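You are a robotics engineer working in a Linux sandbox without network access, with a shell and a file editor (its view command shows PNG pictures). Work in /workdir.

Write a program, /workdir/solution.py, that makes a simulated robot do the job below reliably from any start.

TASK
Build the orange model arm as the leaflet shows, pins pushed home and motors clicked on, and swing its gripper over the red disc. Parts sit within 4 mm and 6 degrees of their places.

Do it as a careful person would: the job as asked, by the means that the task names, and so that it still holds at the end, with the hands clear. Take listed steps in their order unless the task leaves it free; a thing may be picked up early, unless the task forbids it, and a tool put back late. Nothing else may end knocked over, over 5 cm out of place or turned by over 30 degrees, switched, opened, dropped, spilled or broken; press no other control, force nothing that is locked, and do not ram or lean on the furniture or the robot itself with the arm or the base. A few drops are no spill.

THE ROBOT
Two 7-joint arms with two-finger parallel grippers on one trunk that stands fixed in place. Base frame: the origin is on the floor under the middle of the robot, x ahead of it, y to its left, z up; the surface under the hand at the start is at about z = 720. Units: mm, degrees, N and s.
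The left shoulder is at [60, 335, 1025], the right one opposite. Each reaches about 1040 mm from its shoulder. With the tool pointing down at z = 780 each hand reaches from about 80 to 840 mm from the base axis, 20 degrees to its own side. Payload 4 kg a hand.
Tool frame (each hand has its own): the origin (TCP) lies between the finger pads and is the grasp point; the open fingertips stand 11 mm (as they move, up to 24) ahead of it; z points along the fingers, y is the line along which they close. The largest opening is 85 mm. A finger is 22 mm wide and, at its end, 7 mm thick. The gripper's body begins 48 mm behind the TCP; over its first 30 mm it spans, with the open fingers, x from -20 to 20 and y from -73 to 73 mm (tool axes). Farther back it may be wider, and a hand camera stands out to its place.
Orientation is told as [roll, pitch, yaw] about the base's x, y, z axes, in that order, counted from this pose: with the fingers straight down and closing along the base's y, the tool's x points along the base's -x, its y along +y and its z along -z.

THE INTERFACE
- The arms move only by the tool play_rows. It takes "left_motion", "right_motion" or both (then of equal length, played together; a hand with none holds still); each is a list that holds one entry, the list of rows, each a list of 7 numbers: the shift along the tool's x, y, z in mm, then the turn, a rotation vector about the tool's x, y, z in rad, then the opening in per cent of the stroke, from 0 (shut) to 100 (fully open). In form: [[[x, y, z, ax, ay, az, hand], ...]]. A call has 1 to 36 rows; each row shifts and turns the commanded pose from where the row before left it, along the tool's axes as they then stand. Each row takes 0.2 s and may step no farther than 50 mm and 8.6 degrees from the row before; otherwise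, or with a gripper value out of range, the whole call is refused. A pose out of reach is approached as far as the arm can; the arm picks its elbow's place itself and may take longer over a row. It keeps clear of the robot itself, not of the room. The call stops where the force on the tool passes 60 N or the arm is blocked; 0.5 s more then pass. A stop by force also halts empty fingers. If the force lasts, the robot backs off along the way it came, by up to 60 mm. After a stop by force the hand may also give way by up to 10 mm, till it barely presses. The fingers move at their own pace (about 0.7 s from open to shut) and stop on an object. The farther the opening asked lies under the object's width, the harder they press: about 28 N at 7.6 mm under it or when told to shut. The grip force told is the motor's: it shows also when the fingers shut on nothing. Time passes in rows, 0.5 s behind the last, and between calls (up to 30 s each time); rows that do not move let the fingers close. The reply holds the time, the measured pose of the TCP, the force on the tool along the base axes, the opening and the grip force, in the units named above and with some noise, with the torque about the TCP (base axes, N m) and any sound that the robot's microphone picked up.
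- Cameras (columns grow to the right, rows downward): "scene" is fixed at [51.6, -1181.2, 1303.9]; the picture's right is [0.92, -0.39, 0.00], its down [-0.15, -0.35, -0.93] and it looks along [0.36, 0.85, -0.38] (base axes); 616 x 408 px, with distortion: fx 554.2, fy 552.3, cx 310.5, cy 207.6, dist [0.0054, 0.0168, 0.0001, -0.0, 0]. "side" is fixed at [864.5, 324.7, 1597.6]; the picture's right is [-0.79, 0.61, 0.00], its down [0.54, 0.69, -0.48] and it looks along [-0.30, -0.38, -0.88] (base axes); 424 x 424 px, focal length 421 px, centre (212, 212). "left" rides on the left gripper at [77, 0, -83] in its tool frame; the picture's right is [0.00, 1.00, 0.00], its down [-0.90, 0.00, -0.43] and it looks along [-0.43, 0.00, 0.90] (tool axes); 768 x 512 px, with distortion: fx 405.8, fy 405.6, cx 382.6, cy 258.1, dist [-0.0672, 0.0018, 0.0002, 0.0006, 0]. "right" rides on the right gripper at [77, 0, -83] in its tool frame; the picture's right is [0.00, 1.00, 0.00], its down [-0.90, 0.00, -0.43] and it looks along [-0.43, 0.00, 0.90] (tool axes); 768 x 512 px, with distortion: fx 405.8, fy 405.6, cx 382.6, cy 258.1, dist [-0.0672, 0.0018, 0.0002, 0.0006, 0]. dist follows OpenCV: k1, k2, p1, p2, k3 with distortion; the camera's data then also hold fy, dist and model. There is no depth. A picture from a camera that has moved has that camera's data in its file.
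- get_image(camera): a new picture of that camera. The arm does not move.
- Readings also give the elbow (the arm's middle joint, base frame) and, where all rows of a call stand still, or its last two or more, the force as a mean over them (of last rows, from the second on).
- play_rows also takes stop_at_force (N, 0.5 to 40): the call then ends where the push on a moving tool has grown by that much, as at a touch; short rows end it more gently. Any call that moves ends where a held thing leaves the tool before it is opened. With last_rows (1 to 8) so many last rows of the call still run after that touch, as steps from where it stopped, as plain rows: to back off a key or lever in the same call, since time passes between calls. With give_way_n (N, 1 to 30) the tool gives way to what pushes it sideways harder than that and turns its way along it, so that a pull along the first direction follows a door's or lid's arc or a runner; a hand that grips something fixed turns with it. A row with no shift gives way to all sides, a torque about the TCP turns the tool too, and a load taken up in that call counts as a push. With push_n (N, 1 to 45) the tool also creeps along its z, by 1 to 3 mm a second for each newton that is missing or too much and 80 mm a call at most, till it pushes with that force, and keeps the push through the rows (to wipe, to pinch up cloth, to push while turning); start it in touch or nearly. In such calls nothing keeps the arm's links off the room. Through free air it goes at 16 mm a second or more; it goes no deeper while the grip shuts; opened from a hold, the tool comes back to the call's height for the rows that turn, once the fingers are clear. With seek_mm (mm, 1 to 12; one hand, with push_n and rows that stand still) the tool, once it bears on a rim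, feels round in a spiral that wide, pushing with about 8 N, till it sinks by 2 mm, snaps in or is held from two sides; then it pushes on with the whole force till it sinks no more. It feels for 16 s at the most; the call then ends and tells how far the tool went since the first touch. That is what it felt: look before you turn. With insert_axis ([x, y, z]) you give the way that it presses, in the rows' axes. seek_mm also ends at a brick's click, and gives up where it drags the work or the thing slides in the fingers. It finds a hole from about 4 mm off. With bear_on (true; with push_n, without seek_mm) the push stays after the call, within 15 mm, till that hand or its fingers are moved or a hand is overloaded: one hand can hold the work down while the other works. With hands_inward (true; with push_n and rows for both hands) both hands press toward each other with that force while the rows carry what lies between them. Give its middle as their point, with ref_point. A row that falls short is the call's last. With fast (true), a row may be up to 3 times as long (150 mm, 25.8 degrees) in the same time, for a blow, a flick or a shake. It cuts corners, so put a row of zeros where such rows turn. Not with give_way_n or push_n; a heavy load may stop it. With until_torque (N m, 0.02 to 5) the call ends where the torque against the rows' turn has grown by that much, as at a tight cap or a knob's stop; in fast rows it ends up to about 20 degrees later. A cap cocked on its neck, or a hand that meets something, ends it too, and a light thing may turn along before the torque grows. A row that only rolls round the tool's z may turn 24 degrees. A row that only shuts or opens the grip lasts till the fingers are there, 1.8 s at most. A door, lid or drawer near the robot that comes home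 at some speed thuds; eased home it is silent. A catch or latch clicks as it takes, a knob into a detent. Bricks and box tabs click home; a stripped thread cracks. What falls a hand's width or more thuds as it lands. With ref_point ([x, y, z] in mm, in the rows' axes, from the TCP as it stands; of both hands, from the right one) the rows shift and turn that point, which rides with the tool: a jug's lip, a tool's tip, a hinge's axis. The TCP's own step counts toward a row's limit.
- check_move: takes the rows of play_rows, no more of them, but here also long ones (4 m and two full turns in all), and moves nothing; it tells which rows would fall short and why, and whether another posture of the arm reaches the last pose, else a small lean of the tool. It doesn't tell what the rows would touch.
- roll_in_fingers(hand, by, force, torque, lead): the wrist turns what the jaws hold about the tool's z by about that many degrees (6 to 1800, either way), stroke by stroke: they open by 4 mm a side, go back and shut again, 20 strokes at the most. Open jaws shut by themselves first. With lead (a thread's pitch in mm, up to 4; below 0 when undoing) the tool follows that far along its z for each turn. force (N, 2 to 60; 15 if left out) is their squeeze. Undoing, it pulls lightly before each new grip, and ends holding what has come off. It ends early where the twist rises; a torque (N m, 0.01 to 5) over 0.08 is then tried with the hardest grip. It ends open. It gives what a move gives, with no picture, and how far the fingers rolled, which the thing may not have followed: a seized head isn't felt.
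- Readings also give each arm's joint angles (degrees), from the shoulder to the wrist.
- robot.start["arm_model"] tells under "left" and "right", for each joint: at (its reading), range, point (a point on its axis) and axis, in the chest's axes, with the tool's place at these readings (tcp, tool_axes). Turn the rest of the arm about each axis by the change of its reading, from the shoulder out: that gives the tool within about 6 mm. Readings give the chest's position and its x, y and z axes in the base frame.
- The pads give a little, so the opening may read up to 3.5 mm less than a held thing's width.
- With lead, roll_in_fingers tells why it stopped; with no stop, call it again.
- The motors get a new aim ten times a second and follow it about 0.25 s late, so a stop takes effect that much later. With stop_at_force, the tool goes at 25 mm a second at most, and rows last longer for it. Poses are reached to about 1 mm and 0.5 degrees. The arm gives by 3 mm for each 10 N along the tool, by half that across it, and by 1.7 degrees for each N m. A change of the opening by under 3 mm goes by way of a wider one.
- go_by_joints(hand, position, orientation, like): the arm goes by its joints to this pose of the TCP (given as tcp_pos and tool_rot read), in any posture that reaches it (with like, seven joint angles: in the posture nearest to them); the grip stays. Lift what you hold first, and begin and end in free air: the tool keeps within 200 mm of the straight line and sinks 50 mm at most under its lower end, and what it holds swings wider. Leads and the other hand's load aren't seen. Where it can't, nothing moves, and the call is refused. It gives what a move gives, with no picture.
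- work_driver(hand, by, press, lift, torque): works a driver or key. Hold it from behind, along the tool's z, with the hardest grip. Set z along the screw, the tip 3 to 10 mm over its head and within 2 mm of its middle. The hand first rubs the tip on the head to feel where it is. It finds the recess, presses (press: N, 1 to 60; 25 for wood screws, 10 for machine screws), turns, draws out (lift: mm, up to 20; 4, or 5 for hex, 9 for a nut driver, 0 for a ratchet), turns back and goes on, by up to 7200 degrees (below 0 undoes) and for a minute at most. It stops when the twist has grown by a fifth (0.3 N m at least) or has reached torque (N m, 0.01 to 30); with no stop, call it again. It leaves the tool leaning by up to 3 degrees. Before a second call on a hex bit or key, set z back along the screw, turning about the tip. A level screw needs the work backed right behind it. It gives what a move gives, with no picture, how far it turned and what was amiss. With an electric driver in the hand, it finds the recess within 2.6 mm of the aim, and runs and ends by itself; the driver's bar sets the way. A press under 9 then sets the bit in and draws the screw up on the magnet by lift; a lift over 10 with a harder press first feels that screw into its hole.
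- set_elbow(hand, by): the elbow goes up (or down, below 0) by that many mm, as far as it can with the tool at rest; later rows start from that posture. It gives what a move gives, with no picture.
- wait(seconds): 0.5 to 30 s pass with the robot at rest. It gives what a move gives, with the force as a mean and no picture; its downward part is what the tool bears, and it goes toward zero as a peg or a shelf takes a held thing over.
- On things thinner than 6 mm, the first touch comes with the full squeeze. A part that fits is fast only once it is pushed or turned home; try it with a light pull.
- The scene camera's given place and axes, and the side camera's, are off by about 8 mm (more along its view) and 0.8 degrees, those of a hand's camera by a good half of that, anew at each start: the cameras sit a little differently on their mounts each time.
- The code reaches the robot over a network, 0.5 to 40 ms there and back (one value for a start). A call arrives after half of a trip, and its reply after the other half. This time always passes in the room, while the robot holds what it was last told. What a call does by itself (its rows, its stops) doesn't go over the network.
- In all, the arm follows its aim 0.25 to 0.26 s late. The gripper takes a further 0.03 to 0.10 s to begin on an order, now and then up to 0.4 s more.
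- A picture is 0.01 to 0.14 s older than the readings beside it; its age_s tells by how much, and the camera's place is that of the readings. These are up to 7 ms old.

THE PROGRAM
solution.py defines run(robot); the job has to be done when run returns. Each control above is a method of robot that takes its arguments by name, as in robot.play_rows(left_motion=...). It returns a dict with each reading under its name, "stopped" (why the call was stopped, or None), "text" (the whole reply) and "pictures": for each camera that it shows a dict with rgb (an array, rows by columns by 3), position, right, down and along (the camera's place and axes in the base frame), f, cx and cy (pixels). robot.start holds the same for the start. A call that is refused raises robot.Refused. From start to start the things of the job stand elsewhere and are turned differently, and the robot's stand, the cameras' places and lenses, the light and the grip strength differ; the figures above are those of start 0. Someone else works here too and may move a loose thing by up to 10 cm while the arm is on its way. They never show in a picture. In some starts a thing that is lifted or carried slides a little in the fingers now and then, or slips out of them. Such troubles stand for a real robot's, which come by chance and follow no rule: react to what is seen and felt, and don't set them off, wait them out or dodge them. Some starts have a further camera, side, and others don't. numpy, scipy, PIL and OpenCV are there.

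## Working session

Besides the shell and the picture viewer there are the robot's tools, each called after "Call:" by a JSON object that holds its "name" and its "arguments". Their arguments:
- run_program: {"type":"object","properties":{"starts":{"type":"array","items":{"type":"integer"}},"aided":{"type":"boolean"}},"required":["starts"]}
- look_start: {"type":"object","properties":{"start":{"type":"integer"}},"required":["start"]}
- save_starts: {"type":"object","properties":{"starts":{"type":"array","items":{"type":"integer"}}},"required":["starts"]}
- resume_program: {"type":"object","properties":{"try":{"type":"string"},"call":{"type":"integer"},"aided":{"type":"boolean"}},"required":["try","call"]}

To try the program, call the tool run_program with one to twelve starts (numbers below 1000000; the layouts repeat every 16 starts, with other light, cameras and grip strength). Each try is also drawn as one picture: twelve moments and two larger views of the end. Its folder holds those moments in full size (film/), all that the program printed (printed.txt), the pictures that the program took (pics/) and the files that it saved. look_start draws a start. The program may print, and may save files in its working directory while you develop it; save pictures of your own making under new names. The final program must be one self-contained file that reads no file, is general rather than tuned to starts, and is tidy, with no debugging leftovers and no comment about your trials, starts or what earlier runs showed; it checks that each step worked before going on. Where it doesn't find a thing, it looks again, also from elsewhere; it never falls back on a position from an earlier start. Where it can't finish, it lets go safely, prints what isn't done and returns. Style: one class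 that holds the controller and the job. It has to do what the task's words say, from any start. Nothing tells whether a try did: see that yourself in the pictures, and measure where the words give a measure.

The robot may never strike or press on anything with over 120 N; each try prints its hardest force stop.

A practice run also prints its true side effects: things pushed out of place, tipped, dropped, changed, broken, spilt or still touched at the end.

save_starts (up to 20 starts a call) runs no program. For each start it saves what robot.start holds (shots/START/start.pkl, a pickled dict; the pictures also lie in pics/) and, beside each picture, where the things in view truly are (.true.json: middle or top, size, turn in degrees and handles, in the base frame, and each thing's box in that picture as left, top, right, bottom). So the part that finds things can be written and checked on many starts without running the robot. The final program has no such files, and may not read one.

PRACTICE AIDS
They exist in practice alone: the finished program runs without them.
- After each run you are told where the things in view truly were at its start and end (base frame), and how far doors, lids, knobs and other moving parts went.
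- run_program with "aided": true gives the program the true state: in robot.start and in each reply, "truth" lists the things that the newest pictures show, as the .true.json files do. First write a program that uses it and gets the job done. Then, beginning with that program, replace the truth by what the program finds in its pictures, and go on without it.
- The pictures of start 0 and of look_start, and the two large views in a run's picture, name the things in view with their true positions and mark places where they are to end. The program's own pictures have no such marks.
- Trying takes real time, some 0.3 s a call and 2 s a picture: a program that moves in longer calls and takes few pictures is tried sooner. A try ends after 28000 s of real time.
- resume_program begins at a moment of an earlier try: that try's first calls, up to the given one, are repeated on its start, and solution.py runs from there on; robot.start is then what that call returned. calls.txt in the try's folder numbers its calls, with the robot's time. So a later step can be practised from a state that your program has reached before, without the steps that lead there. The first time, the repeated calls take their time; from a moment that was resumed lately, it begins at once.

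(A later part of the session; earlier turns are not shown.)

Call:
{"name": "run_program", "arguments": {"starts": [32,33,34,35,36,37,38,39,40,41,42,43]}}

```text
start 32: the program ran to its end; ended at 760 s after 506 calls; force stops 0; side effects: none; picture: runs/022_start32/film.png
truly, at the start (base frame, mm): disc post middle [402.0, -77.0, 754.0], turned -27.0 degrees; disc cradle middle [429.0, -250.0, 730.0], turned 20.0 degrees; model disc middle [586.0, -274.0, 729.0], turned -32.0 degrees; arm pedestal middle [382.0, 0.0, 743.0], turned -17.0 degrees; arm turret middle [437.0, 196.0, 748.0], turned -50.0 degrees; lower arm middle [829.0, 142.0, 734.0], turned 159.0 degrees; joint pin middle [666.0, 215.0, 740.0], turned -90.0 degrees; forearm middle [690.0, -289.0, 742.0], turned -104.0 degrees; joint pin middle [665.0, 145.0, 739.0], turned -90.0 degrees; model gripper middle [711.0, -94.0, 760.0], turned 111.0 degrees; cable conduit middle [475.0, -407.0, 743.0], turned -37.0 degrees; model motor middle [451.0, 17.0, 735.0], turned 142.0 degrees; model motor middle [507.0, -258.0, 735.0], turned -147.0 degrees; green plug middle [550.0, -518.0, 728.0], turned -90.0 degrees; green lead middle [443.0, -555.0, 723.0]
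truly, at the end (base frame, mm): disc post middle [576.0, -135.0, 764.0], turned 136.0 degrees; disc cradle middle [577.0, -135.0, 800.0], turned -96.0 degrees; model disc middle [577.0, -135.0, 813.0], turned 89.0 degrees; arm pedestal middle [576.0, 10.0, 753.0], turned 18.0 degrees; arm turret middle [577.0, 18.0, 782.0], turned -93.0 degrees; lower arm middle [576.0, 13.0, 847.0], turned -91.0 degrees; joint pin middle [567.0, 6.0, 796.0], turned -95.0 degrees; forearm middle [577.0, -37.0, 907.0], turned -90.0 degrees; joint pin middle [568.0, 19.0, 897.0], turned -89.0 degrees; model gripper middle [578.0, -135.0, 889.0], turned -90.0 degrees; cable conduit middle [577.0, -59.0, 934.0], turned -89.0 degrees; model motor middle [578.0, 41.0, 793.0], turned -175.0 degrees; model motor middle [577.0, 19.0, 936.0], turned 43.0 degrees; green lead middle [443.0, -555.0, 723.0]; green plug middle [550.0, -518.0, 728.0], turned -90.0 degrees; green plug middle [550.0, -592.0, 728.0], turned -90.0 degrees
The arm is built, and its gripper hangs over the disc.
built 13 real 1426 robot 1206

start 33: the program ran to its end; ended at 776 s after 503 calls; force stops 0; side effects: none; picture: runs/022_start33/film.png
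truly, at the start (base frame, mm): disc post middle [700.0, -406.0, 754.0], turned 8.0 degrees; disc cradle middle [620.0, -450.0, 730.0], turned 62.0 degrees; model disc middle [740.0, -310.0, 729.0], turned -52.0 degrees; arm pedestal middle [488.0, -2.0, 743.0], turned 36.0 degrees; arm turret middle [799.0, -30.0, 748.0], turned 16.0 degrees; lower arm middle [862.0, 136.0, 734.0], turned 21.0 degrees; joint pin middle [766.0, 165.0, 740.0], turned -90.0 degrees; forearm middle [828.0, -333.0, 742.0], turned -93.0 degrees; joint pin middle [765.0, 95.0, 739.0], turned -90.0 degrees; model gripper middle [742.0, 221.0, 760.0], turned -154.0 degrees; cable conduit middle [527.0, -182.0, 743.0], turned -161.0 degrees; model motor middle [529.0, 129.0, 735.0], turned -153.0 degrees; model motor middle [606.0, 109.0, 735.0], turned -100.0 degrees; green plug middle [650.0, -568.0, 728.0], turned -90.0 degrees; green lead middle [543.0, -605.0, 723.0]
truly, at the end (base frame, mm): disc post middle [676.0, -185.0, 764.0], turned -157.0 degrees; disc cradle middle [676.0, -185.0, 800.0], turned 51.0 degrees; model disc middle [676.0, -185.0, 813.0], turned -10.0 degrees; arm pedestal middle [676.0, -40.0, 753.0], turned 130.0 degrees; arm turret middle [677.0, -32.0, 782.0], turned -94.0 degrees; lower arm middle [677.0, -37.0, 847.0], turned -92.0 degrees; joint pin middle [668.0, -44.0, 797.0], turned -76.0 degrees; forearm middle [677.0, -87.0, 907.0], turned -90.0 degrees; joint pin middle [668.0, -30.0, 897.0], turned -90.0 degrees; model gripper middle [676.0, -186.0, 889.0], turned -90.0 degrees; cable conduit middle [676.0, -109.0, 934.0], turned -90.0 degrees; model motor middle [679.0, -8.0, 793.0], turned -150.0 degrees; model motor middle [677.0, -30.0,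 936.0], turned -84.0 degrees; green lead middle [543.0, -605.0, 723.0]; green plug middle [650.0, -568.0, 728.0], turned -90.0 degrees; planet gear middle [656.0, 610.0, 736.0], turned -90.0 degrees
The arm is built, and its gripper hangs over the disc.
built 13 real 1461 robot 1212

start 34: the program ran to its end; ended at 754 s after 498 calls; force stops 0; side effects: none; picture: runs/022_start34/film.png
truly, at the start (base frame, mm): disc post middle [469.0, -101.0, 754.0], turned 162.0 degrees; disc cradle middle [389.0, -406.0, 730.0], turned 103.0 degrees; model disc middle [501.0, -508.0, 729.0], turned -94.0 degrees; arm pedestal middle [469.0, 31.0, 743.0], turned 79.0 degrees; arm turret middle [469.0, 150.0, 748.0], turned -31.0 degrees; lower arm middle [624.0, 188.0, 734.0], turned 70.0 degrees; joint pin middle [666.0, 115.0, 740.0], turned -90.0 degrees; forearm middle [692.0, -451.0, 742.0], turned 6.0 degrees; joint pin middle [665.0, 45.0, 739.0], turned -90.0 degrees; model gripper middle [383.0, 122.0, 760.0], turned -4.0 degrees; cable conduit middle [409.0, -149.0, 743.0], turned 179.0 degrees; model motor middle [424.0, -40.0, 735.0], turned 94.0 degrees; model motor middle [603.0, 128.0, 735.0], turned 15.0 degrees; planet gear middle [556.0, 560.0, 736.0], turned -90.0 degrees; planet gear middle [646.0, 560.0, 736.0], turned -68.0 degrees; crank middle [745.0, 510.0, 745.0], turned 0.0 degrees
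truly, at the end (base frame, mm): disc post middle [576.0, -234.0, 764.0], turned -44.0 degrees; disc cradle middle [576.0, -234.0, 800.0], turned -104.0 degrees; model disc middle [577.0, -234.0, 813.0], turned 120.0 degrees; arm pedestal middle [576.0, -90.0, 753.0], turned 141.0 degrees; arm turret middle [577.0, -82.0, 782.0], turned -94.0 degrees; lower arm middle [577.0, -87.0, 847.0], turned -92.0 degrees; joint pin middle [568.0, -93.0, 797.0], turned -75.0 degrees; forearm middle [577.0, -137.0, 907.0], turned -90.0 degrees; joint pin middle [568.0, -80.0, 897.0], turned -90.0 degrees; model gripper middle [577.0, -235.0, 889.0], turned -90.0 degrees; cable conduit middle [577.0, -159.0, 934.0], turned 90.0 degrees; model motor middle [579.0, -58.0, 793.0], turned 92.0 degrees; model motor middle [577.0, -80.0, 936.0], turned -41.0 degrees; green lead middle [443.0, -655.0, 723.0]; green plug middle [550.0, -618.0, 728.0], turned -90.0 degrees; green plug middle [550.0, -692.0, 728.0], turned -90.0 degrees
The arm is built, and its gripper hangs over the disc.
built 13 real 1473 robot 1204

start 35: the program ran to its end; ended at 828 s after 525 calls; force stops 0; side effects: none; picture: runs/022_start35/film.png
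truly, at the start (base frame, mm): disc post middle [584.0, -266.0, 754.0], turned -67.0 degrees; disc cradle middle [567.0, -177.0, 730.0], turned -33.0 degrees; model disc middle [471.0, -104.0, 729.0], turned -122.0 degrees; arm pedestal middle [392.0, 157.0, 743.0], turned 0.0 degrees; arm turret middle [414.0, 352.0, 748.0], turned -6.0 degrees; lower arm middle [470.0, 75.0, 734.0], turned -177.0 degrees; joint pin middle [665.0, 315.0, 740.0], turned -90.0 degrees; forearm middle [683.0, 60.0, 742.0], turned 98.0 degrees; joint pin middle [665.0, 245.0, 739.0], turned -90.0 degrees; model gripper middle [500.0, 165.0, 760.0], turned -60.0 degrees; cable conduit middle [595.0, -338.0, 743.0], turned -35.0 degrees; model motor middle [481.0, 241.0, 735.0], turned 46.0 degrees; model motor middle [478.0, -180.0, 735.0], turned -168.0 degrees; green plug middle [550.0, -418.0, 728.0], turned -90.0 degrees; green lead middle [443.0, -455.0, 723.0]
truly, at the end (base frame, mm): disc post middle [576.0, -35.0, 764.0], turned 87.0 degrees; disc cradle middle [576.0, -35.0, 800.0], turned -37.0 degrees; model disc middle [576.0, -36.0, 813.0], turned 98.0 degrees; arm pedestal middle [576.0, 110.0, 753.0], turned -105.0 degrees; arm turret middle [577.0, 118.0, 782.0], turned -94.0 degrees; lower arm middle [576.0, 113.0, 847.0], turned -92.0 degrees; joint pin middle [567.0, 107.0, 797.0], turned -95.0 degrees; forearm middle [576.0, 63.0, 907.0], turned -90.0 degrees; joint pin middle [567.0, 120.0, 897.0], turned -90.0 degrees; model gripper middle [576.0, -35.0, 889.0], turned 90.0 degrees; cable conduit middle [576.0, 42.0, 934.0], turned 90.0 degrees; model motor middle [578.0, 142.0, 793.0], turned 89.0 degrees; model motor middle [576.0, 120.0, 936.0], turned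 -40.0 degrees; green lead middle [443.0, -455.0, 723.0]; yellow lead middle [443.0, -590.0, 723.0]; green plug middle [550.0, -492.0, 728.0], turned -90.0 degrees
The arm is built, and its gripper hangs over the disc.
built 13 real 1506 robot 1271

start 36: the program ran to its end; ended at 886 s after 555 calls; force stops 0; side effects: none; picture: runs/022_start36/film.png
truly, at the start (base frame, mm): disc post middle [707.0, -39.0, 754.0], turned -15.0 degrees; disc cradle middle [463.0, -346.0, 730.0], turned -86.0 degrees; model disc middle [425.0, -214.0, 729.0], turned 166.0 degrees; arm pedestal middle [389.0, 210.0, 743.0], turned -95.0 degrees; arm turret middle [489.0, 151.0, 748.0], turned -12.0 degrees; lower arm middle [490.0, -34.0, 734.0], turned 3.0 degrees; joint pin middle [666.0, 215.0, 740.0], turned -90.0 degrees; forearm middle [692.0, -196.0, 742.0], turned -117.0 degrees; joint pin middle [665.0, 145.0, 739.0], turned -90.0 degrees; model gripper middle [712.0, 52.0, 760.0], turned -11.0 degrees; cable conduit middle [403.0, -62.0, 743.0], turned 49.0 degrees; model motor middle [427.0, 27.0, 735.0], turned 79.0 degrees; model motor middle [556.0, -232.0, 735.0], turned -30.0 degrees
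truly, at the end (base frame, mm): disc post middle [576.0, -135.0, 764.0], turned 57.0 degrees; disc cradle middle [576.0, -135.0, 800.0], turned -159.0 degrees; model disc middle [576.0, -135.0, 813.0], turned -90.0 degrees; arm pedestal middle [576.0, 10.0, 753.0], turned -35.0 degrees; arm turret middle [577.0, 18.0, 782.0], turned -94.0 degrees; lower arm middle [576.0, 12.0, 847.0], turned 88.0 degrees; joint pin middle [566.0, 6.0, 796.0], turned -94.0 degrees; forearm middle [576.0, -38.0, 907.0], turned -91.0 degrees; joint pin middle [568.0, 19.0, 897.0], turned -90.0 degrees; model gripper middle [576.0, -136.0, 889.0], turned -91.0 degrees; cable conduit middle [576.0, -59.0, 934.0], turned 89.0 degrees; model motor middle [579.0, 41.0, 793.0], turned 107.0 degrees; model motor middle [577.0, 19.0, 936.0], turned -166.0 degrees; green lead middle [443.0, -555.0, 723.0]; green plug middle [550.0, -518.0, 728.0], turned -90.0 degrees; green plug middle [550.0, -592.0, 728.0], turned -90.0 degrees
The arm is built, and its gripper hangs over the disc.
built 13 real 1639 robot 1404

start 37: the program ran to its end; ended at 911 s after 570 calls; force stops 0; side effects: none; picture: runs/022_start37/film.png
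truly, at the start (base frame, mm): disc post middle [513.0, -90.0, 754.0], turned 50.0 degrees; disc cradle middle [756.0, -153.0, 730.0], turned 8.0 degrees; model disc middle [488.0, -312.0, 729.0], turned 111.0 degrees; arm pedestal middle [516.0, 114.0, 743.0], turned 54.0 degrees; arm turret middle [495.0, -8.0, 748.0], turned 11.0 degrees; lower arm middle [774.0, -9.0, 734.0], turned -142.0 degrees; joint pin middle [716.0, 215.0, 740.0], turned -90.0 degrees; forearm middle [679.0, -335.0, 742.0], turned 76.0 degrees; joint pin middle [715.0, 145.0, 739.0], turned -90.0 degrees; model gripper middle [492.0, 190.0, 760.0], turned -21.0 degrees; cable conduit middle [597.0, -280.0, 743.0], turned 79.0 degrees; model motor middle [510.0, 299.0, 735.0], turned 20.0 degrees; model motor middle [490.0, -244.0, 735.0], turned 163.0 degrees; green plug middle [600.0, -518.0, 728.0], turned -90.0 degrees; green lead middle [493.0, -555.0, 723.0]
truly, at the end (base frame, mm): disc post middle [626.0, -135.0, 764.0], turned -111.0 degrees; disc cradle middle [626.0, -135.0, 800.0], turned 23.0 degrees; model disc middle [627.0, -134.0, 813.0], turned 88.0 degrees; arm pedestal middle [626.0, 10.0, 753.0], turned 152.0 degrees; arm turret middle [627.0, 18.0, 782.0], turned -93.0 degrees; lower arm middle [627.0, 13.0, 847.0], turned 89.0 degrees; joint pin middle [618.0, 7.0, 797.0], turned -94.0 degrees; forearm middle [627.0, -37.0, 907.0], turned -90.0 degrees; joint pin middle [618.0, 19.0, 897.0], turned -89.0 degrees; model gripper middle [628.0, -135.0, 889.0], turned -90.0 degrees; cable conduit middle [627.0, -59.0, 934.0], turned 90.0 degrees; model motor middle [628.0, 42.0, 793.0], turned -73.0 degrees; model motor middle [627.0, 20.0, 936.0], turned -60.0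 degrees; green lead middle [493.0, -555.0, 723.0]; green plug middle [600.0, -518.0, 728.0], turned -90.0 degrees; green plug middle [600.0, -592.0, 728.0], turned -90.0 degrees
The arm is built, and its gripper hangs over the disc.
built 13 real 1695 robot 1405

start 38: the program ran to its end; ended at 810 s after 498 calls; force stops 0; side effects: none; picture: runs/022_start38/film.png
truly, at the start (base frame, mm): disc post middle [428.0, -20.0, 754.0], turned -83.0 degrees; disc cradle middle [452.0, -190.0, 730.0], turned -41.0 degrees; model disc middle [531.0, -346.0, 729.0], turned -24.0 degrees; arm pedestal middle [756.0, 61.0, 743.0], turned -60.0 degrees; arm turret middle [497.0, 230.0, 748.0], turned 98.0 degrees; lower arm middle [497.0, 47.0, 734.0], turned -109.0 degrees; joint pin middle [716.0, 265.0, 740.0], turned -90.0 degrees; forearm middle [749.0, -187.0, 742.0], turned -79.0 degrees; joint pin middle [715.0, 195.0, 739.0], turned -90.0 degrees; model gripper middle [558.0, 333.0, 760.0], turned 33.0 degrees; cable conduit middle [650.0, -356.0, 743.0], turned 62.0 degrees; model motor middle [454.0, 17.0, 735.0], turned -2.0 degrees; model motor middle [453.0, -87.0, 735.0], turned -78.0 degrees; green plug middle [600.0, -468.0, 728.0], turned -90.0 degrees
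truly, at the end (base frame, mm): disc post middle [626.0, -85.0, 764.0], turned -59.0 degrees; disc cradle middle [626.0, -86.0, 800.0], turned 38.0 degrees; model disc middle [626.0, -85.0, 813.0], turned -124.0 degrees; arm pedestal middle [626.0, 60.0, 753.0], turned -78.0 degrees; arm turret middle [627.0, 68.0, 782.0], turned -94.0 degrees; lower arm middle [627.0, 63.0, 847.0], turned 88.0 degrees; joint pin middle [617.0, 57.0, 796.0], turned -92.0 degrees; forearm middle [626.0, 13.0, 907.0], turned -91.0 degrees; joint pin middle [618.0, 69.0, 897.0], turned -90.0 degrees; model gripper middle [626.0, -85.0, 889.0], turned 90.0 degrees; cable conduit middle [626.0, -9.0, 934.0], turned 89.0 degrees; model motor middle [629.0, 92.0, 793.0], turned 6.0 degrees; model motor middle [627.0, 70.0, 936.0], turned 96.0 degrees; green lead middle [493.0, -505.0, 723.0]; yellow lead middle [493.0, -640.0, 723.0]; green plug middle [600.0, -542.0, 728.0], turned -90.0 degrees
The arm is built, and its gripper hangs over the disc.
built 13 real 1476 robot 1249

start 39: the program ran to its end; ended at 880 s after 553 calls; force stops 0; side effects: none; picture: runs/022_start39/film.png
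truly, at the start (base frame, mm): disc post middle [636.0, -260.0, 754.0], turned -152.0 degrees; disc cradle middle [604.0, -377.0, 730.0], turned 47.0 degrees; model disc middle [501.0, -332.0, 729.0], turned 95.0 degrees; arm pedestal middle [416.0, 77.0, 743.0], turned 103.0 degrees; arm turret middle [455.0, 291.0, 748.0], turned -177.0 degrees; lower arm middle [765.0, 213.0, 734.0], turned 44.0 degrees; joint pin middle [666.0, 215.0, 740.0], turned -90.0 degrees; forearm middle [724.0, -230.0, 742.0], turned -104.0 degrees; joint pin middle [665.0, 145.0, 739.0], turned -90.0 degrees; model gripper middle [552.0, 306.0, 760.0], turned 151.0 degrees; cable conduit middle [414.0, -81.0, 743.0], turned 1.0 degrees; model motor middle [729.0, 31.0, 735.0], turned -92.0 degrees; model motor middle [685.0, 38.0, 735.0], turned 1.0 degrees
truly, at the end (base frame, mm): disc post middle [576.0, -135.0, 764.0], turned 57.0 degrees; disc cradle middle [576.0, -135.0, 800.0], turned -87.0 degrees; model disc middle [577.0, -134.0, 813.0], turned -15.0 degrees; arm pedestal middle [576.0, 10.0, 753.0], turned -22.0 degrees; arm turret middle [577.0, 18.0, 782.0], turned -94.0 degrees; lower arm middle [577.0, 13.0, 847.0], turned -92.0 degrees; joint pin middle [567.0, 7.0, 797.0], turned -92.0 degrees; forearm middle [577.0, -37.0, 907.0], turned -90.0 degrees; joint pin middle [568.0, 21.0, 897.0], turned -92.0 degrees; model gripper middle [576.0, -136.0, 889.0], turned 90.0 degrees; cable conduit middle [576.0, -59.0, 934.0], turned -90.0 degrees; model motor middle [579.0, 42.0, 793.0], turned 42.0 degrees; model motor middle [577.0, 20.0, 936.0], turned 149.0 degrees; green lead middle [443.0, -555.0, 723.0]; green plug middle [550.0, -518.0, 728.0], turned -90.0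 degrees; green plug middle [550.0, -592.0, 728.0], turned -90.0 degrees
The arm is built, and its gripper hangs over the disc.
built 13 real 1651 robot 1382

start 40: the program ran to its end; ended at 1251 s after 780 calls; force stops 0; side effects: none; picture: runs/022_start40/film.png
truly, at the start (base frame, mm): disc post middle [415.0, -146.0, 754.0], turned -152.0 degrees; disc cradle middle [391.0, -331.0, 730.0], turned 61.0 degrees; model disc middle [415.0, -456.0, 729.0], turned 101.0 degrees; arm pedestal middle [451.0, 125.0, 743.0], turned -88.0 degrees; arm turret middle [407.0, 224.0, 748.0], turned 96.0 degrees; lower arm middle [389.0, -1.0, 734.0], turned 85.0 degrees; joint pin middle [666.0, 165.0, 740.0], turned -90.0 degrees; forearm middle [671.0, -302.0, 742.0], turned -90.0 degrees; joint pin middle [665.0, 95.0, 739.0], turned -90.0 degrees; model gripper middle [542.0, -273.0, 760.0], turned -91.0 degrees; cable conduit middle [737.0, -257.0, 743.0], turned 124.0 degrees; model motor middle [378.0, -77.0, 735.0], turned -178.0 degrees; model motor middle [695.0, -147.0, 735.0], turned 41.0 degrees; green plug middle [550.0, -568.0, 728.0], turned -90.0 degrees; green lead middle [443.0, -605.0, 723.0]; green plug middle [550.0, -642.0, 728.0], turned -90.0 degrees
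truly, at the end (base frame, mm): disc post middle [576.0, -185.0, 764.0], turned 89.0 degrees; disc cradle middle [576.0, -185.0, 800.0], turned 47.0 degrees; model disc middle [575.0, -185.0, 813.0], turned 135.0 degrees; arm pedestal middle [576.0, -40.0, 753.0], turned -15.0 degrees; arm turret middle [577.0, -32.0, 782.0], turned -94.0 degrees; lower arm middle [577.0, -37.0, 847.0], turned -92.0 degrees; joint pin middle [568.0, -43.0, 797.0], turned -92.0 degrees; forearm middle [576.0, -87.0, 907.0], turned -91.0 degrees; joint pin middle [568.0, -31.0, 897.0], turned -90.0 degrees; model gripper middle [575.0, -185.0, 889.0], turned -91.0 degrees; cable conduit middle [576.0, -109.0, 934.0], turned 89.0 degrees; model motor middle [579.0, -8.0, 793.0], turned -18.0 degrees; model motor middle [577.0, -30.0, 936.0], turned 100.0 degrees; green lead middle [443.0, -605.0, 723.0]; green plug middle [550.0, -568.0, 728.0], turned -90.0 degrees; planet gear middle [556.0, 610.0, 736.0], turned -90.0 degrees
The disc slipped out of the fingers.
The arm is built, and its gripper hangs over the disc.
built 13 real 2389 robot 1997

start 41: the program ran to its end; ended at 720 s after 417 calls; force stops 0; side effects: none; picture: runs/022_start41/film.png
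truly, at the start (base frame, mm): disc post middle [668.0, -337.0, 754.0], turned -128.0 degrees; disc cradle middle [766.0, -380.0, 730.0], turned 58.0 degrees; model disc middle [494.0, -297.0, 729.0], turned -124.0 degrees; arm pedestal middle [455.0, 204.0, 743.0], turned 32.0 degrees; arm turret middle [395.0, 306.0, 748.0], turned 8.0 degrees; lower arm middle [692.0, 41.0, 735.0], turned 76.0 degrees; joint pin middle [666.0, 215.0, 740.0], turned -90.0 degrees; forearm middle [683.0, -132.0, 742.0], turned -109.0 degrees; joint pin middle [665.0, 145.0, 739.0], turned -90.0 degrees; model gripper middle [688.0, 279.0, 760.0], turned 76.0 degrees; cable conduit middle [422.0, -213.0, 743.0], turned 175.0 degrees; model motor middle [474.0, -50.0, 735.0], turned -150.0 degrees; model motor middle [465.0, 84.0, 735.0], turned -121.0 degrees
truly, at the end (base frame, mm): disc post middle [576.0, -135.0, 764.0], turned 55.0 degrees; disc cradle middle [576.0, -135.0, 800.0], turned 147.0 degrees; model disc middle [575.0, -135.0, 813.0], turned 68.0 degrees; arm pedestal middle [576.0, 10.0, 753.0], turned 10.0 degrees; arm turret middle [579.0, 18.0, 782.0], turned -113.0 degrees; lower arm middle [577.0, 14.0, 848.0], turned -113.0 degrees; joint pin middle [566.0, 9.0, 797.0], turned -112.0 degrees; forearm middle [558.0, -30.0, 909.0], turned -113.0 degrees; joint pin middle [570.0, 69.0, 735.0], turned -41.0 degrees; model gripper middle [688.0, 279.0, 760.0], turned 76.0 degrees; cable conduit middle [422.0, -213.0, 743.0], turned 175.0 degrees; model motor middle [588.0, 40.0, 793.0], turned -109.0 degrees; model motor middle [581.0, 22.0, 936.0], turned -13.0 degrees; green lead middle [443.0, -555.0, 723.0]; green plug middle [550.0, -518.0, 728.0],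 turned -90.0 degrees; green plug middle [550.0, -592.0, 728.0], turned -90.0 degrees
Stopped: there is no room for the hand at the elbow pin.
Not done: the elbow pin; the conduit; the gripper; the swing over the disc.
built 10 real 1482 robot 1106

start 42: the program ran to its end; ended at 722 s after 470 calls; force stops 0; side effects: none; picture: runs/022_start42/film.png
truly, at the start (base frame, mm): disc post middle [692.0, -43.0, 754.0], turned -68.0 degrees; disc cradle middle [504.0, -540.0, 730.0], turned -30.0 degrees; model disc middle [502.0, -433.0, 729.0], turned 33.0 degrees; arm pedestal middle [433.0, 106.0, 743.0], turned 86.0 degrees; arm turret middle [714.0, 188.0, 748.0], turned -167.0 degrees; lower arm middle [398.0, -29.0, 734.0], turned -36.0 degrees; joint pin middle [666.0, 115.0, 740.0], turned -90.0 degrees; forearm middle [681.0, -325.0, 742.0], turned 70.0 degrees; joint pin middle [665.0, 45.0, 739.0], turned -90.0 degrees; model gripper middle [737.0, -112.0, 760.0], turned -165.0 degrees; cable conduit middle [411.0, -206.0, 743.0], turned 128.0 degrees; model motor middle [494.0, -194.0, 735.0], turned 84.0 degrees; model motor middle [397.0, -442.0, 735.0], turned 137.0 degrees
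truly, at the end (base frame, mm): disc post middle [576.0, -235.0, 764.0], turned -120.0 degrees; disc cradle middle [576.0, -235.0, 800.0], turned -140.0 degrees; model disc middle [577.0, -235.0, 813.0], turned -89.0 degrees; arm pedestal middle [576.0, -90.0, 753.0], turned -105.0 degrees; arm turret middle [577.0, -82.0, 782.0], turned -93.0 degrees; lower arm middle [576.0, -87.0, 847.0], turned -92.0 degrees; joint pin middle [567.0, -93.0, 797.0], turned -93.0 degrees; forearm middle [577.0, -137.0, 907.0], turned -90.0 degrees; joint pin middle [568.0, -79.0, 897.0], turned -90.0 degrees; model gripper middle [577.0, -235.0, 889.0], turned -90.0 degrees; cable conduit middle [577.0, -159.0, 934.0], turned 90.0 degrees; model motor middle [578.0, -58.0, 793.0], turned -7.0 degrees; model motor middle [577.0, -80.0, 936.0], turned -48.0 degrees; planet gear middle [556.0, 560.0, 736.0], turned -90.0 degrees; sun gear middle [556.0, 650.0, 753.0], turned -90.0 degrees; green lead middle [443.0, -655.0, 723.0]
The arm is built, and its gripper hangs over the disc.
built 13 real 1382 robot 1150

start 43: the program ran to its end; ended at 838 s after 548 calls; force stops 0; side effects: none; picture: runs/022_start43/film.png
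truly, at the start (base frame, mm): disc post middle [487.0, -400.0, 754.0], turned -11.0 degrees; disc cradle middle [549.0, -309.0, 730.0], turned -165.0 degrees; model disc middle [669.0, -291.0, 729.0], turned 116.0 degrees; arm pedestal middle [726.0, 282.0, 743.0], turned 9.0 degrees; arm turret middle [523.0, 299.0, 748.0], turned 32.0 degrees; lower arm middle [526.0, 19.0, 734.0], turned 13.0 degrees; joint pin middle [716.0, 215.0, 740.0], turned -90.0 degrees; forearm middle [785.0, -273.0, 742.0], turned -79.0 degrees; joint pin middle [715.0, 145.0, 739.0], turned -90.0 degrees; model gripper middle [455.0, 54.0, 760.0], turned -47.0 degrees; cable conduit middle [527.0, 166.0, 743.0], turned 57.0 degrees; model motor middle [437.0, 228.0, 735.0], turned -150.0 degrees; model motor middle [512.0, -208.0, 735.0], turned 101.0 degrees; green plug middle [600.0, -518.0, 728.0], turned -90.0 degrees
truly, at the end (base frame, mm): disc post middle [626.0, -135.0, 764.0], turned 71.0 degrees; disc cradle middle [626.0, -135.0, 800.0], turned -163.0 degrees; model disc middle [626.0, -135.0, 813.0], turned 146.0 degrees; arm pedestal middle [626.0, 10.0, 753.0], turned 14.0 degrees; arm turret middle [627.0, 18.0, 782.0], turned -93.0 degrees; lower arm middle [627.0, 13.0, 847.0], turned 89.0 degrees; joint pin middle [617.0, 6.0, 796.0], turned -91.0 degrees; forearm middle [626.0, -37.0, 907.0], turned -91.0 degrees; joint pin middle [618.0, 20.0, 897.0], turned -90.0 degrees; model gripper middle [626.0, -135.0, 889.0], turned 89.0 degrees; cable conduit middle [626.0, -59.0, 934.0], turned 90.0 degrees; model motor middle [628.0, 42.0, 793.0], turned -62.0 degrees; model motor middle [627.0, 20.0, 936.0], turned 54.0 degrees; green lead middle [493.0, -555.0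, 723.0]; green plug middle [600.0, -518.0, 728.0], turned -90.0 degrees; green plug middle [600.0, -592.0, 728.0], turned -90.0 degrees
The arm is built, and its gripper hangs over the disc.
built 13 real 1558 robot 1309
```

```bash
cd /workdir && grep -n "assemble( elbow pin" runs/022_start41/log.txt | head; awk '/assemble\( elbow pin/{f=1} f' runs/022_start41/log.txt | sed 's/ J \[.*//' | cut -c1-230 | head -120
```

```text
681:assemble( elbow pin ) @365
767:assemble( elbow pin ) @397
813:assemble( elbow pin ) @415
assemble( elbow pin ) @365
  plan( elbow pin <[559.4  28.  898.8] [ -89.7    0.2 -113.9]> ) = {hand=left pick={grip={pose=<[-19.5   0.  -10.5] [-0. 90.  0.]> width=22 cost=0.50 spares=[20 13 7] square=<[-19.5   0.  -10.5] [-0. 90.  0.]>} pose=<[640.9 144.9 
  take( left elbow pin {grip={pose=<[-19.5   0.  -10.5] [-0. 90.  0.]> width=22 cost=0.50 spares=[20 13 7] square=<[-19.5   0.  -10.5] [-0. 90.  0.]>} pose=<[640.9 144.9 749.5] [-179.2   24.3 -179.7]> opening=42 hover=70.00 cost=3
     #366 582s/3.1 l 2  [579.7, 19.6, 1023.3] [-0.5, -0.1, 5.9] F [-0.04, -0.03, 0.0] w 42.3 0.0
     #368 585s/2.9 l 12  [611.9, 144.6, 813.8] [-1.0, -24.5, 0.2] F [0.8, -0.8, -0.7] w 42.3 0.0
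     pic v369l
     refine elbow pin 0.80 1.00 <[659.2 145.1 736.1] [-65.7  -0.7 -90.4]> d [-0.4  0.3  0.6] [-0.   0.4 -0.2]
     #370 588s/2.8 l 5 {'stop_at_force': 6} [632.8, 145.9, 769.4] [-0.7, -24.0, 0.1] F [0.9, 0.4, -0.5] w 42.3 0.1
     #371 589s/1.2 l 2 {'stop_at_force': 6} [639.6, 146.3, 754.0] [-0.5, -24.6, -0.5] F [-0.8, 0.1, -0.5] w 42.3 0.1
     #372 590s/0.8 l 1 {'stop_at_force': 6} [641.1, 145.2, 750.2] [-1.0, -24.3, 0.2] F [0.4, 0.7, 0.1] w 42.3 0.0
     #373 591s/1.6 l 2  [641.1, 145.4, 750.3] [-1.0, -24.3, 0.1] F [0.13, 0.07, -0.03] w 21.8 24.7
     #374 592s/1.5 l 3  [641.0, 145.2, 775.4] [-1.0, -24.3, 0.2] F [0.7, -0.6, 0.4] w 21.8 24.6
     pic v375l
    follow_load( left [v375l] ) @375
       refine elbow pin 0.86 0.95 <[658.5 145.1 761.5] [-1.5 66.9 -1.4]> d [ 0.4  0.2 -0.2] [0.  1.2 0.4]
    =follow_load 0.86 cpu 0.1
  =take True cpu 0.4
  insert( elbow pin left {grip={name=elbow pin pose=<[-19.6  -0.1 -10.7] [-0.4 88.8 -0.8]> width=22 cost=0.00 spares=[20 13 7] square=<[-19.5   0.  -10.5] [-0. 90.  0.]>} pose=<[549.5  32.2 918.4] [-179.8    1.5  156.1]> opening=4
     #377 597s/5.9 l 19  [499.6, 54.1, 918.7] [-0.4, -1.5, -23.6] F [0.1, -0.7, -1.2] w 21.8 24.6
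    line_up( elbow pin left ) @377
       pic v378l
      follow_load( left [v378l] ) @378
         refine elbow pin 0.89 0.95 <[510.5  49.4 898.1] [ -1.5  89.2 -25.1]> d [1.1 0.  1.1] [-0.1 -0.6  0. ]
      =follow_load 0.89 cpu 0.2
      follow( forearm ) @378
         refine forearm 0.81 0.90 <[580.5  18.9 884.9] [   0.3    0.2 -113.9]> d [-0.2 -0.   0.3] [-0.  0. -0.]
      =follow 0.81 cpu 0.6
    =line_up True cpu 0.8
     #379 599s/2.1 l 2 {'stop_at_force': 6} [517.0, 46.1, 919.5] [-0.4, -1.1, -24.0] F [0.4, -0.1, -0.6] w 21.8 24.5
     #380 600s/1.6 l 1 {'stop_at_force': 6} [522.4, 45.4, 919.1] [0.2, -0.6, -24.1] F [-0.2, 0.6, 0.6] w 21.8 24.6
     #381 600s/1.4 l 1 {'stop_at_force': 6} [524.1, 43.1, 919.7] [-0.4, -1.1, -24.1] F [-0.2, -0.5, -0.7] w 21.8 24.8
     #382 601s/1.1 l 1 {'stop_at_force': 6} [524.7, 42.8, 919.4] [-0.4, -1.0, -24.1] F [0.2, -0.3, -0.9] w 21.8 24.8
     #383 602s/1.1 l 1 {'stop_at_force': 6} [524.8, 44.3, 920.4] [0.1, -1.1, -24.1] F [0.2, -0.1, 0.1] w 21.8 24.4
    push_in( elbow pin left <[548.7  32.7 919.6] [-179.8    0.9  156. ]> [ 0.9 -0.4  0. ] ) @383
       #384 604s/4.6 l 7 {'stop_at_force': 3} [549.4, 33.1, 920.3] [0.1, -1.0, -24.1] F [-1.0, 0.0, -1.5] w 21.8 25.0
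    =push_in -0.49 cpu 0.0
    tipped( forearm left [ 0.9 -0.4  0. ] ) @384
       pic v385l
       refine forearm 0.10 0.19 <[580.4  19.4 885.4] [   0.8    0.9 -114.2]> d [-0.5 -0.2  0.6] [ 0.5  0.7 -0.2]
       refine forearm 0.06 0.23 <[587.3  15.8 885.3] [  -0.4    0.5 -113.7]> d [-0.   0.5  0.4] [-0.7  0.3  0.3]
       refine forearm 0.35 0.18 <[593.8  12.5 883.1] [  -0.9   -1.7 -114. ]> d [ 0.4  0.8 -1.9] [-1.1 -1.9 -0. ]
    =tipped False cpu 0.5
     #386 606s/3.2 l 2  [549.4, 33.4, 920.3] [0.1, -1.0, -24.1] F [0.06, 0.05, -0.32] w 42.4 0.1 heard: thud
     #387 607s/1.2 l 3  [549.0, 33.2, 945.3] [0.1, -1.0, -24.1] F [0.0, 0.5, -0.6] w 42.4 0.0
     #388 608s/1.2 l 3  [548.4, 33.6, 991.1] [0.1, -1.0, -24.1] F [-0.3, 0.4, 0.5] w 42.4 0.0
     pic v389l
    check_seat( elbow pin ) @389
      follow( forearm ) @389
         refine forearm 0.70 0.82 <[580.5  19.7 883.6] [   0.2   -1.3 -113.3]> d [-0.8 -0.3 -1.3] [-0.  -1.5  0.7]
      =follow 0.70 cpu 0.1
       refine elbow pin 0.03 0.79 <[559.1  28.5 898.7] [ -89.7   -1.3 -113.1]> d [ 0.8  0.1 -0.2] [ 0.1 -0.2 -0. ]
       refine elbow pin 0.02 0.84 <[554.4  30.2 899. ] [ -89.8   -1.3 -112.4]> d [ 1.  -0.2  0.8] [ 0.  -0.9 -0. ]
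       refine elbow pin 0.02 0.90 <[548.2  32.9 898.8] [ -89.9   -1.3 -112.7]> d [ 1. -0.  0.] [-0.2 -0.6 -0. ]
       refine elbow pin 0.04 0.95 <[542.   35.9 898.4] [ -89.6   -1.3 -113.5]> d [ 0.7  0.4 -0.9] [ 0.1  0.2 -0. ]
       refine elbow pin 0.12 1.00 <[537.6  38.7 898.4] [ -89.7   -1.3 -113.1]> d [-0.1  0.3  0.1] [ 0.  -0.2 -0. ]
      look_at( [572.7  23.4 898.8] 240 [v389l] ) @389
         #391 617s/7.2 l 36  [592.1, 62.3, 1028.0] [4.0, -7.1, -147.8] F [0.0, -0.4, 0.8] w 42.4 0.0
         #392 619s/1.5 l 5  [596.3, 64.9, 1027.2] [-0.2, -9.2, -119.8] F [-0.3, -0.6, -0.2] w 42.4 0.2
         #393 620s/1.3 l 2  [596.4, 64.9, 1027.1] [-0.2, -9.2, -119.8] F [-0.06, 0.17, -0.09] w 84.8 0.0
         pic v394l
      =look_at [v394l] cpu 1.3
      follow( forearm ) @394
         refine forearm 0.82 1.18 <[580.6  21.1 884.4] [   0.4   -1.6 -113.5]> d [-1.2 -0.4  0.8] [ 0.1 -0.3 -0.2]
      =follow 0.82 cpu 0.2
       refine elbow pin 0.02 1.06 <[559.5  30.2 899. ] [ -89.8   -1.6 -113.3]> d [ 0.4 -0.2 -0.1] [-0.1 -0.2 -0. ]
       refine elbow pin 0.01 1.15 <[553.9  32.5 898.7] [ -89.5   -1.6 -113.1]> d [ 0.5  0.  -0.1] [ 0.1 -0.4 -0. ]
       refine elbow pin 0.02 1.24 <[547.6  35.  898.4] [ -89.5   -1.6 -112.9]> d [ 0.8  0.3 -0.9] [ 0.1 -0.6 -0. ]
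       refine elbow pin 0.04 1.31 <[542.1  37.1 898.6] [ -89.8   -1.6 -112.8]> d [ 1.   0.1 -0.7] [-0.1 -0.7  0. ]
       refine elbow pin 0.06 1.37 <[538.3  40.1 898.9] [ -89.3   -1.6 -113.2]> d [-0.2 -0.3  0.5] [ 0.3 -0.3  0. ]
      look_at( [572.8  24.9 898.9] 240 [v389l v394l] ) @394
         #396 627s/3.9 l 19  [556.4, -27.0, 1024.6] [-16.9, -5.7, 117.2] F [0.1, -0.4, -0.1] w 84.8 0.0
         pic v397l
      =look_at [v397l] cpu 1.6
      follow( forearm ) @397
         refine forearm 0.80 1.44 <[580.2  21.3 884.9] [  -0.3   -1.4 -113.5]> d [-0.  -0.5  0.5] [-0.6  0.1  0. ]
      =follow 0.80 cpu 0.7
       refine elbow pin 0.02 1.28 <[559.6  30.  898.6] [ -90.3   -1.4 -113.5]> d [0.5 0.3 0.5] [-0. -0. -0.]
       refine elbow pin 0.02 1.39 <[554.8  31.9 898.5] [ -90.2   -1.4 -113.4]> d [0.7 0.4 1.3] [ 0.1 -0.1 -0. ]
       refine elbow pin 0.01 1.48 <[548.3  35.3 899.4] [ -90.5   -1.4 -113.3]> d [ 0.2 -0.5 -0. ] [-0.2 -0.2  0. ]
       refine elbow pin 0.03 1.58 <[542.1  37.1 898.5] [ -90.5   -1.4 -112.9]> d [ 1.   0.5 -0.4] [-0.2 -0.6 -0. ]
       refine elbow pin 0.04 1.66 <[537.6  40.5 899.2] [ -90.2   -1.4 -113.7]> d [-0.4 -0.2  0.1] [0.1 0.3 0. ]
      lose( elbow pin ) @397
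      =lose None cpu 0.0
    =check_seat None cpu 6.5
  =insert None cpu 8.6
=assemble None cpu 12.2
assemble( elbow pin ) @397
  find( elbow pin ) @397
    look_at( [566.9  25.6 719.8] 380 [] ) @397
       #399 634s/3.5 l 16  [606.9, 130.2, 971.8] [14.3, -1.0, -146.6] F [0.2, -0.5, 0.2] w 84.8 0.1
       pic v400l
    =look_at [v400l] cpu 2.1
     refine elbow pin 0.02 1.48 <[559.6  30.  898.6] [ -90.3   -1.4 -113.4]> d [0.6 0.3 0.5] [ 0.  -0.1 -0. ]
     refine elbow pin 0.02 1.60 <[554.8  31.9 898.5] [ -90.1   -1.4 -113.4]> d [0.7 0.4 1.3] [ 0.1 -0.  -0. ]
     refine elbow pin 0.01 1.72 <[547.9  35.  898.8] [ -90.2   -1.4 -113.1]> d [ 0.7  0.2 -0.3] [ 0.1 -0.4 -0. ]
     refine elbow pin 0.02 1.82 <[542.   37.1 898.5] [ -90.4   -1.4 -112.9]> d [ 1.   0.5 -0.5] [-0.1 -0.6 -0. ]
     refine elbow pin 0.03 1.92 <[537.4  40.5 899. ] [ -90.4   -1.4 -113. ]> d [-0.2 -0.1 -0.1] [-0.2 -0.5  0. ]
    recognise( elbow pin [v400l] ) = {pose=<[ 630.4 -489.4  734.2] [-174.2   85.7  177.3]> score=0.44 share=1.00} cpu 4.7
    look_at( [ 637.6 -490.5  733.7] 267.87 [v400l] ) @400
       #402 644s/4.4 l 22  [437.7, 518.2, 1114.4] [0.0, -0.4, 70.2] F [0.0, -0.5, -0.1] w 84.8 0.1
       #404 647s/2.2 r 9  [631.6, -485.5, 896.3] [-0.2, 10.6, -60.0] F [0.4, 0.7, -0.3] w 51.7 0.2
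       #405 648s/1.2 r 2  [632.0, -484.7, 896.1] [-0.2, 10.7, -60.0] F [-0.25, 0.13, -0.06] w 85.4 0.0
       pic v406r
    =look_at [v406r] cpu 0.7
    recognise( elbow pin [v400l v406r] ) = {pose=<[576.4  72.4 730.8] [  11.3   89.  -132.7]> score=0.45 share=1.00} cpu 6.1
    look_at( [566.9  25.6 719.8] 380 [v400l v406r] ) @406
       #408 657s/2.2 r 9  [438.9, -520.7, 1109.4] [0.0, 0.0, -69.9] F [-0.1, 0.8, 0.0] w 85.4 0.0
       #410 660s/2.5 l 13  [478.5, 96.3, 970.7] [-14.8, -0.9, -3.2] F [-0.3, -0.1, 0.3] w 84.8 0.1
       pic v411l
    =look_at [v411l] cpu 4.2
     refine elbow pin 0.02 1.49 <[559.4  30.3 897.8] [ -89.9   -1.4 -113.4]> d [0.3 1.1 0.1] [ 0.3 -0.1  0. ]
     refine elbow pin 0.02 1.60 <[555.   32.4 898.7] [ -90.2   -1.4 -113.7]> d [0.2 0.2 1.3] [0.  0.2 0. ]
     refine elbow pin 0.02 1.69 <[548.5  35.5 898.9] [ -90.3   -1.4 -113.6]> d [-0.1  0.   0.1] [-0.1  0.2 -0. ]
     refine elbow pin 0.03 1.83 <[542.5  38.2 898.2] [ -89.8   -1.4 -113.7]> d [-0.2  0.7 -0.5] [ 0.5  0.2 -0. ]
     refine elbow pin 0.02 1.90 <[537.8  39.9 899.6] [ -90.5   -1.5 -112.5]> d [ 0.1 -0.6  0.5] [-0.2 -1.  -0. ]
    recognise( elbow pin [v406r v411l] ) = {pose=<[658.2 143.7 735.5] [-64.5  -0.1 -89.7]> score=0.55 share=1.00} cpu 0.1
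     refine elbow pin 0.72 1.41 <[564.7  63.9 738.7] [-143.   -47.6   -6. ]> d [-1.1  1.6  0.6] [0.4 1.1 1.7]
     refine elbow pin 0.77 1.41 <[564.8  64.7 740. ] [-146.8   47.2  -99. ]> d [-0.3 -0.5  0.6] [ 0.8 -7.9  2.4]
     refine elbow pin 0.65 1.41 <[565.5  64.9 737.8] [-164.1  -62.7   24.8]> d [ 0.  -0.7  1.1] [-2.4 -0.4 -1.1]
     refine elbow pin 0.74 1.41 <[564.8  64.1 738.8] [-141.6  -46.4   -8. ]> d [-3.   4.1  2.7] [-0.9 -3.6  2. ]
```

```bash
cd /workdir && cat dev/show.py | head -40; awk '/assemble\( elbow pin/{f=1} f' runs/022_start41/log.txt | sed 's/ J \[.*//' | cut -c1-230 | sed -n '121,175p'
```

```text
# usage: show.py run target radius views...   (target: thing name or x,y,z or 'full')
exec(open('dev/base.py').read())
run,target,r=sys.argv[1],sys.argv[2],float(sys.argv[3]); ims=[]
K=make_kit()
for n in sys.argv[4:]:
    over=n.endswith('+'); n=n.rstrip('+')
    P=loadP(glob.glob(f'runs/{run}*/v{n}*.pkl')[0]); st=P['state']; h=P['cam']
    v=make_view(P); v.rgb=v.image.clip(0,255).astype(np.uint8); tool=from_angles(P['last'][h+'_tcp_pos'],P['last'][h+'_tool_rot']); v.camera=tool@st['mounts'][h]
    poses={**st['places'],**{l.name:from_angles(P['last'][g+'_tcp_pos'],P['last'][g+'_tool_rot'])@inverse(l.pose) for g,l in st['held'].items()}}
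    c=None if target=='full' else apply(tool,(0,0,20)) if target=='tool' else apply(poses[target],K[target].form.middle) if target in poses else np.array(eval(target),float)
    im=dots(v,[(K[m].form,T) for m,T in poses.items() if m not in FIXTURES] if over else [],c,r,500)
    cv2.putText(im,n,(4,16),0,0.55,(255,255,0),1); ims.append(im)
cols=min(len(ims),2 if target=='full' else 3)
while len(ims)%cols: ims.append(0*ims[0])
cv2.imwrite('v/a.png',np.vstack([np.hstack(ims[i:i+cols]) for i in range(0,len(ims),cols)])[...,::-1])
     refine elbow pin 0.71 1.41 <[564.7  64.1 738.1] [-127.4  -29.1  -30. ]> d [ 0.4 -1.2 -1.5] [-3.3  5.7  0.6]
     refine elbow pin 0.71 1.41 <[564.8  64.1 739. ] [-158.5  -52.7   13.2]> d [ 3.2 -2.  -1.1] [ 0.   3.6 -1.3]
     refine elbow pin 0.69 1.41 <[564.7  63.9 738.8] [-148.8  -51.1    2. ]> d [0.  4.1 0.8] [-5.8  2.8 -1.4]
     refine elbow pin 0.68 1.41 <[565.5  65.  737.5] [-149.5  -60.6    8.9]> d [-2.8  0.3  2.6] [-3.5 -4.8 -3.3]
    look_at( [569.4  68.5 735.8] 267.87 [v406r v411l] ) @411
       #413 681s/7.9 l 36  [529.0, 95.0, 981.5] [-12.3, -11.3, -113.2] F [-0.4, -0.4, -0.1] w 84.8 0.1
       #414 684s/2.7 l 11  [617.9, 119.4, 883.3] [-16.8, -5.7, -92.9] F [-1.0, 0.4, -0.3] w 84.8 0.0
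       pic v415l
    =look_at [v415l] cpu 2.4
    recognise( elbow pin [v406r v411l v415l] ) = {pose=<[553.2  61.2 740.3] [180.   77.3 -13.8]> score=0.28 share=1.41} cpu 6.2
  =find None cpu 41.5
=assemble None cpu 41.5
assemble( elbow pin ) @415
    plan_passing( elbow pin left ) = None cpu 0.0
    plan_passing( elbow pin right ) = None cpu 0.0
  plan( elbow pin <[559.4  30.7 898.9] [ -90.3   -1.4 -113.5]> ) = None cpu 21.9
  plan( elbow pin <[559.4  30.7 898.9] [ -90.3   -1.4 -113.5]> ) = None cpu 23.9
  move_aside( elbow pin ) @415
    make_room( elbow pin <[565.1  64.3 740. ] [-146.8   47.2  -98.4]> [] ) @415
>> Stopped: there is no room for the hand at the elbow pin.
>> Not done: the elbow pin; the conduit; the gripper; the swing over the disc.
 #417 720s/6.0 l 29  [439.0, 520.5, 1110.2] [0.1, 0.2, 70.1] F [-0.1, 0.5, -0.9] w 84.8 0.2
   seat pedestal [0.3 0.7 0.5] <[576.2  10.5 730.1] [ -0.4   0.1 -90. ]>
   seat post [-0.   0.7  0.7] <[ 575.7 -135.7  729.8] [ -0.   -0.7 -90.1]>
   seat turret [0.2 0.3 0.5] <[576.5  10.7 754.1] [   0.     0.2 -113.4]>
   seat cradle [-1.1  0.8  1.4] <[ 576.1 -134.3  788.7] [  1.3  -0.2 -90.1]>
   seat black motor [-0.4  0.7  0.2] <[589.3  40.3 777.8] [   0.1    0.  -113.3]>
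   seat disc [-0.8  0.3  1.4] <[ 575.8 -134.5  801. ] [  1.   -1.6 -90.4]>
   seat lower arm [-0.6  1.3  0.7] <[578.7  12.6 847.1] [   0.2   -0.  -114.1]>
   seat shoulder pin [0.3 1.1 1.7] <[559.5  12.4 797.3] [ -89.9    0.1 -111.7]>
   seat forearm [0.2 2.6 1.6] <[580.2  21.3 884.9] [  -0.3   -1.4 -113.5]>
   seat blue motor [0.1 0.6 0.4] <[581.2  22.4 920.9] [  -0.2   -1.8 -113.4]>
>> built 10 real 1482 robot 1106
```

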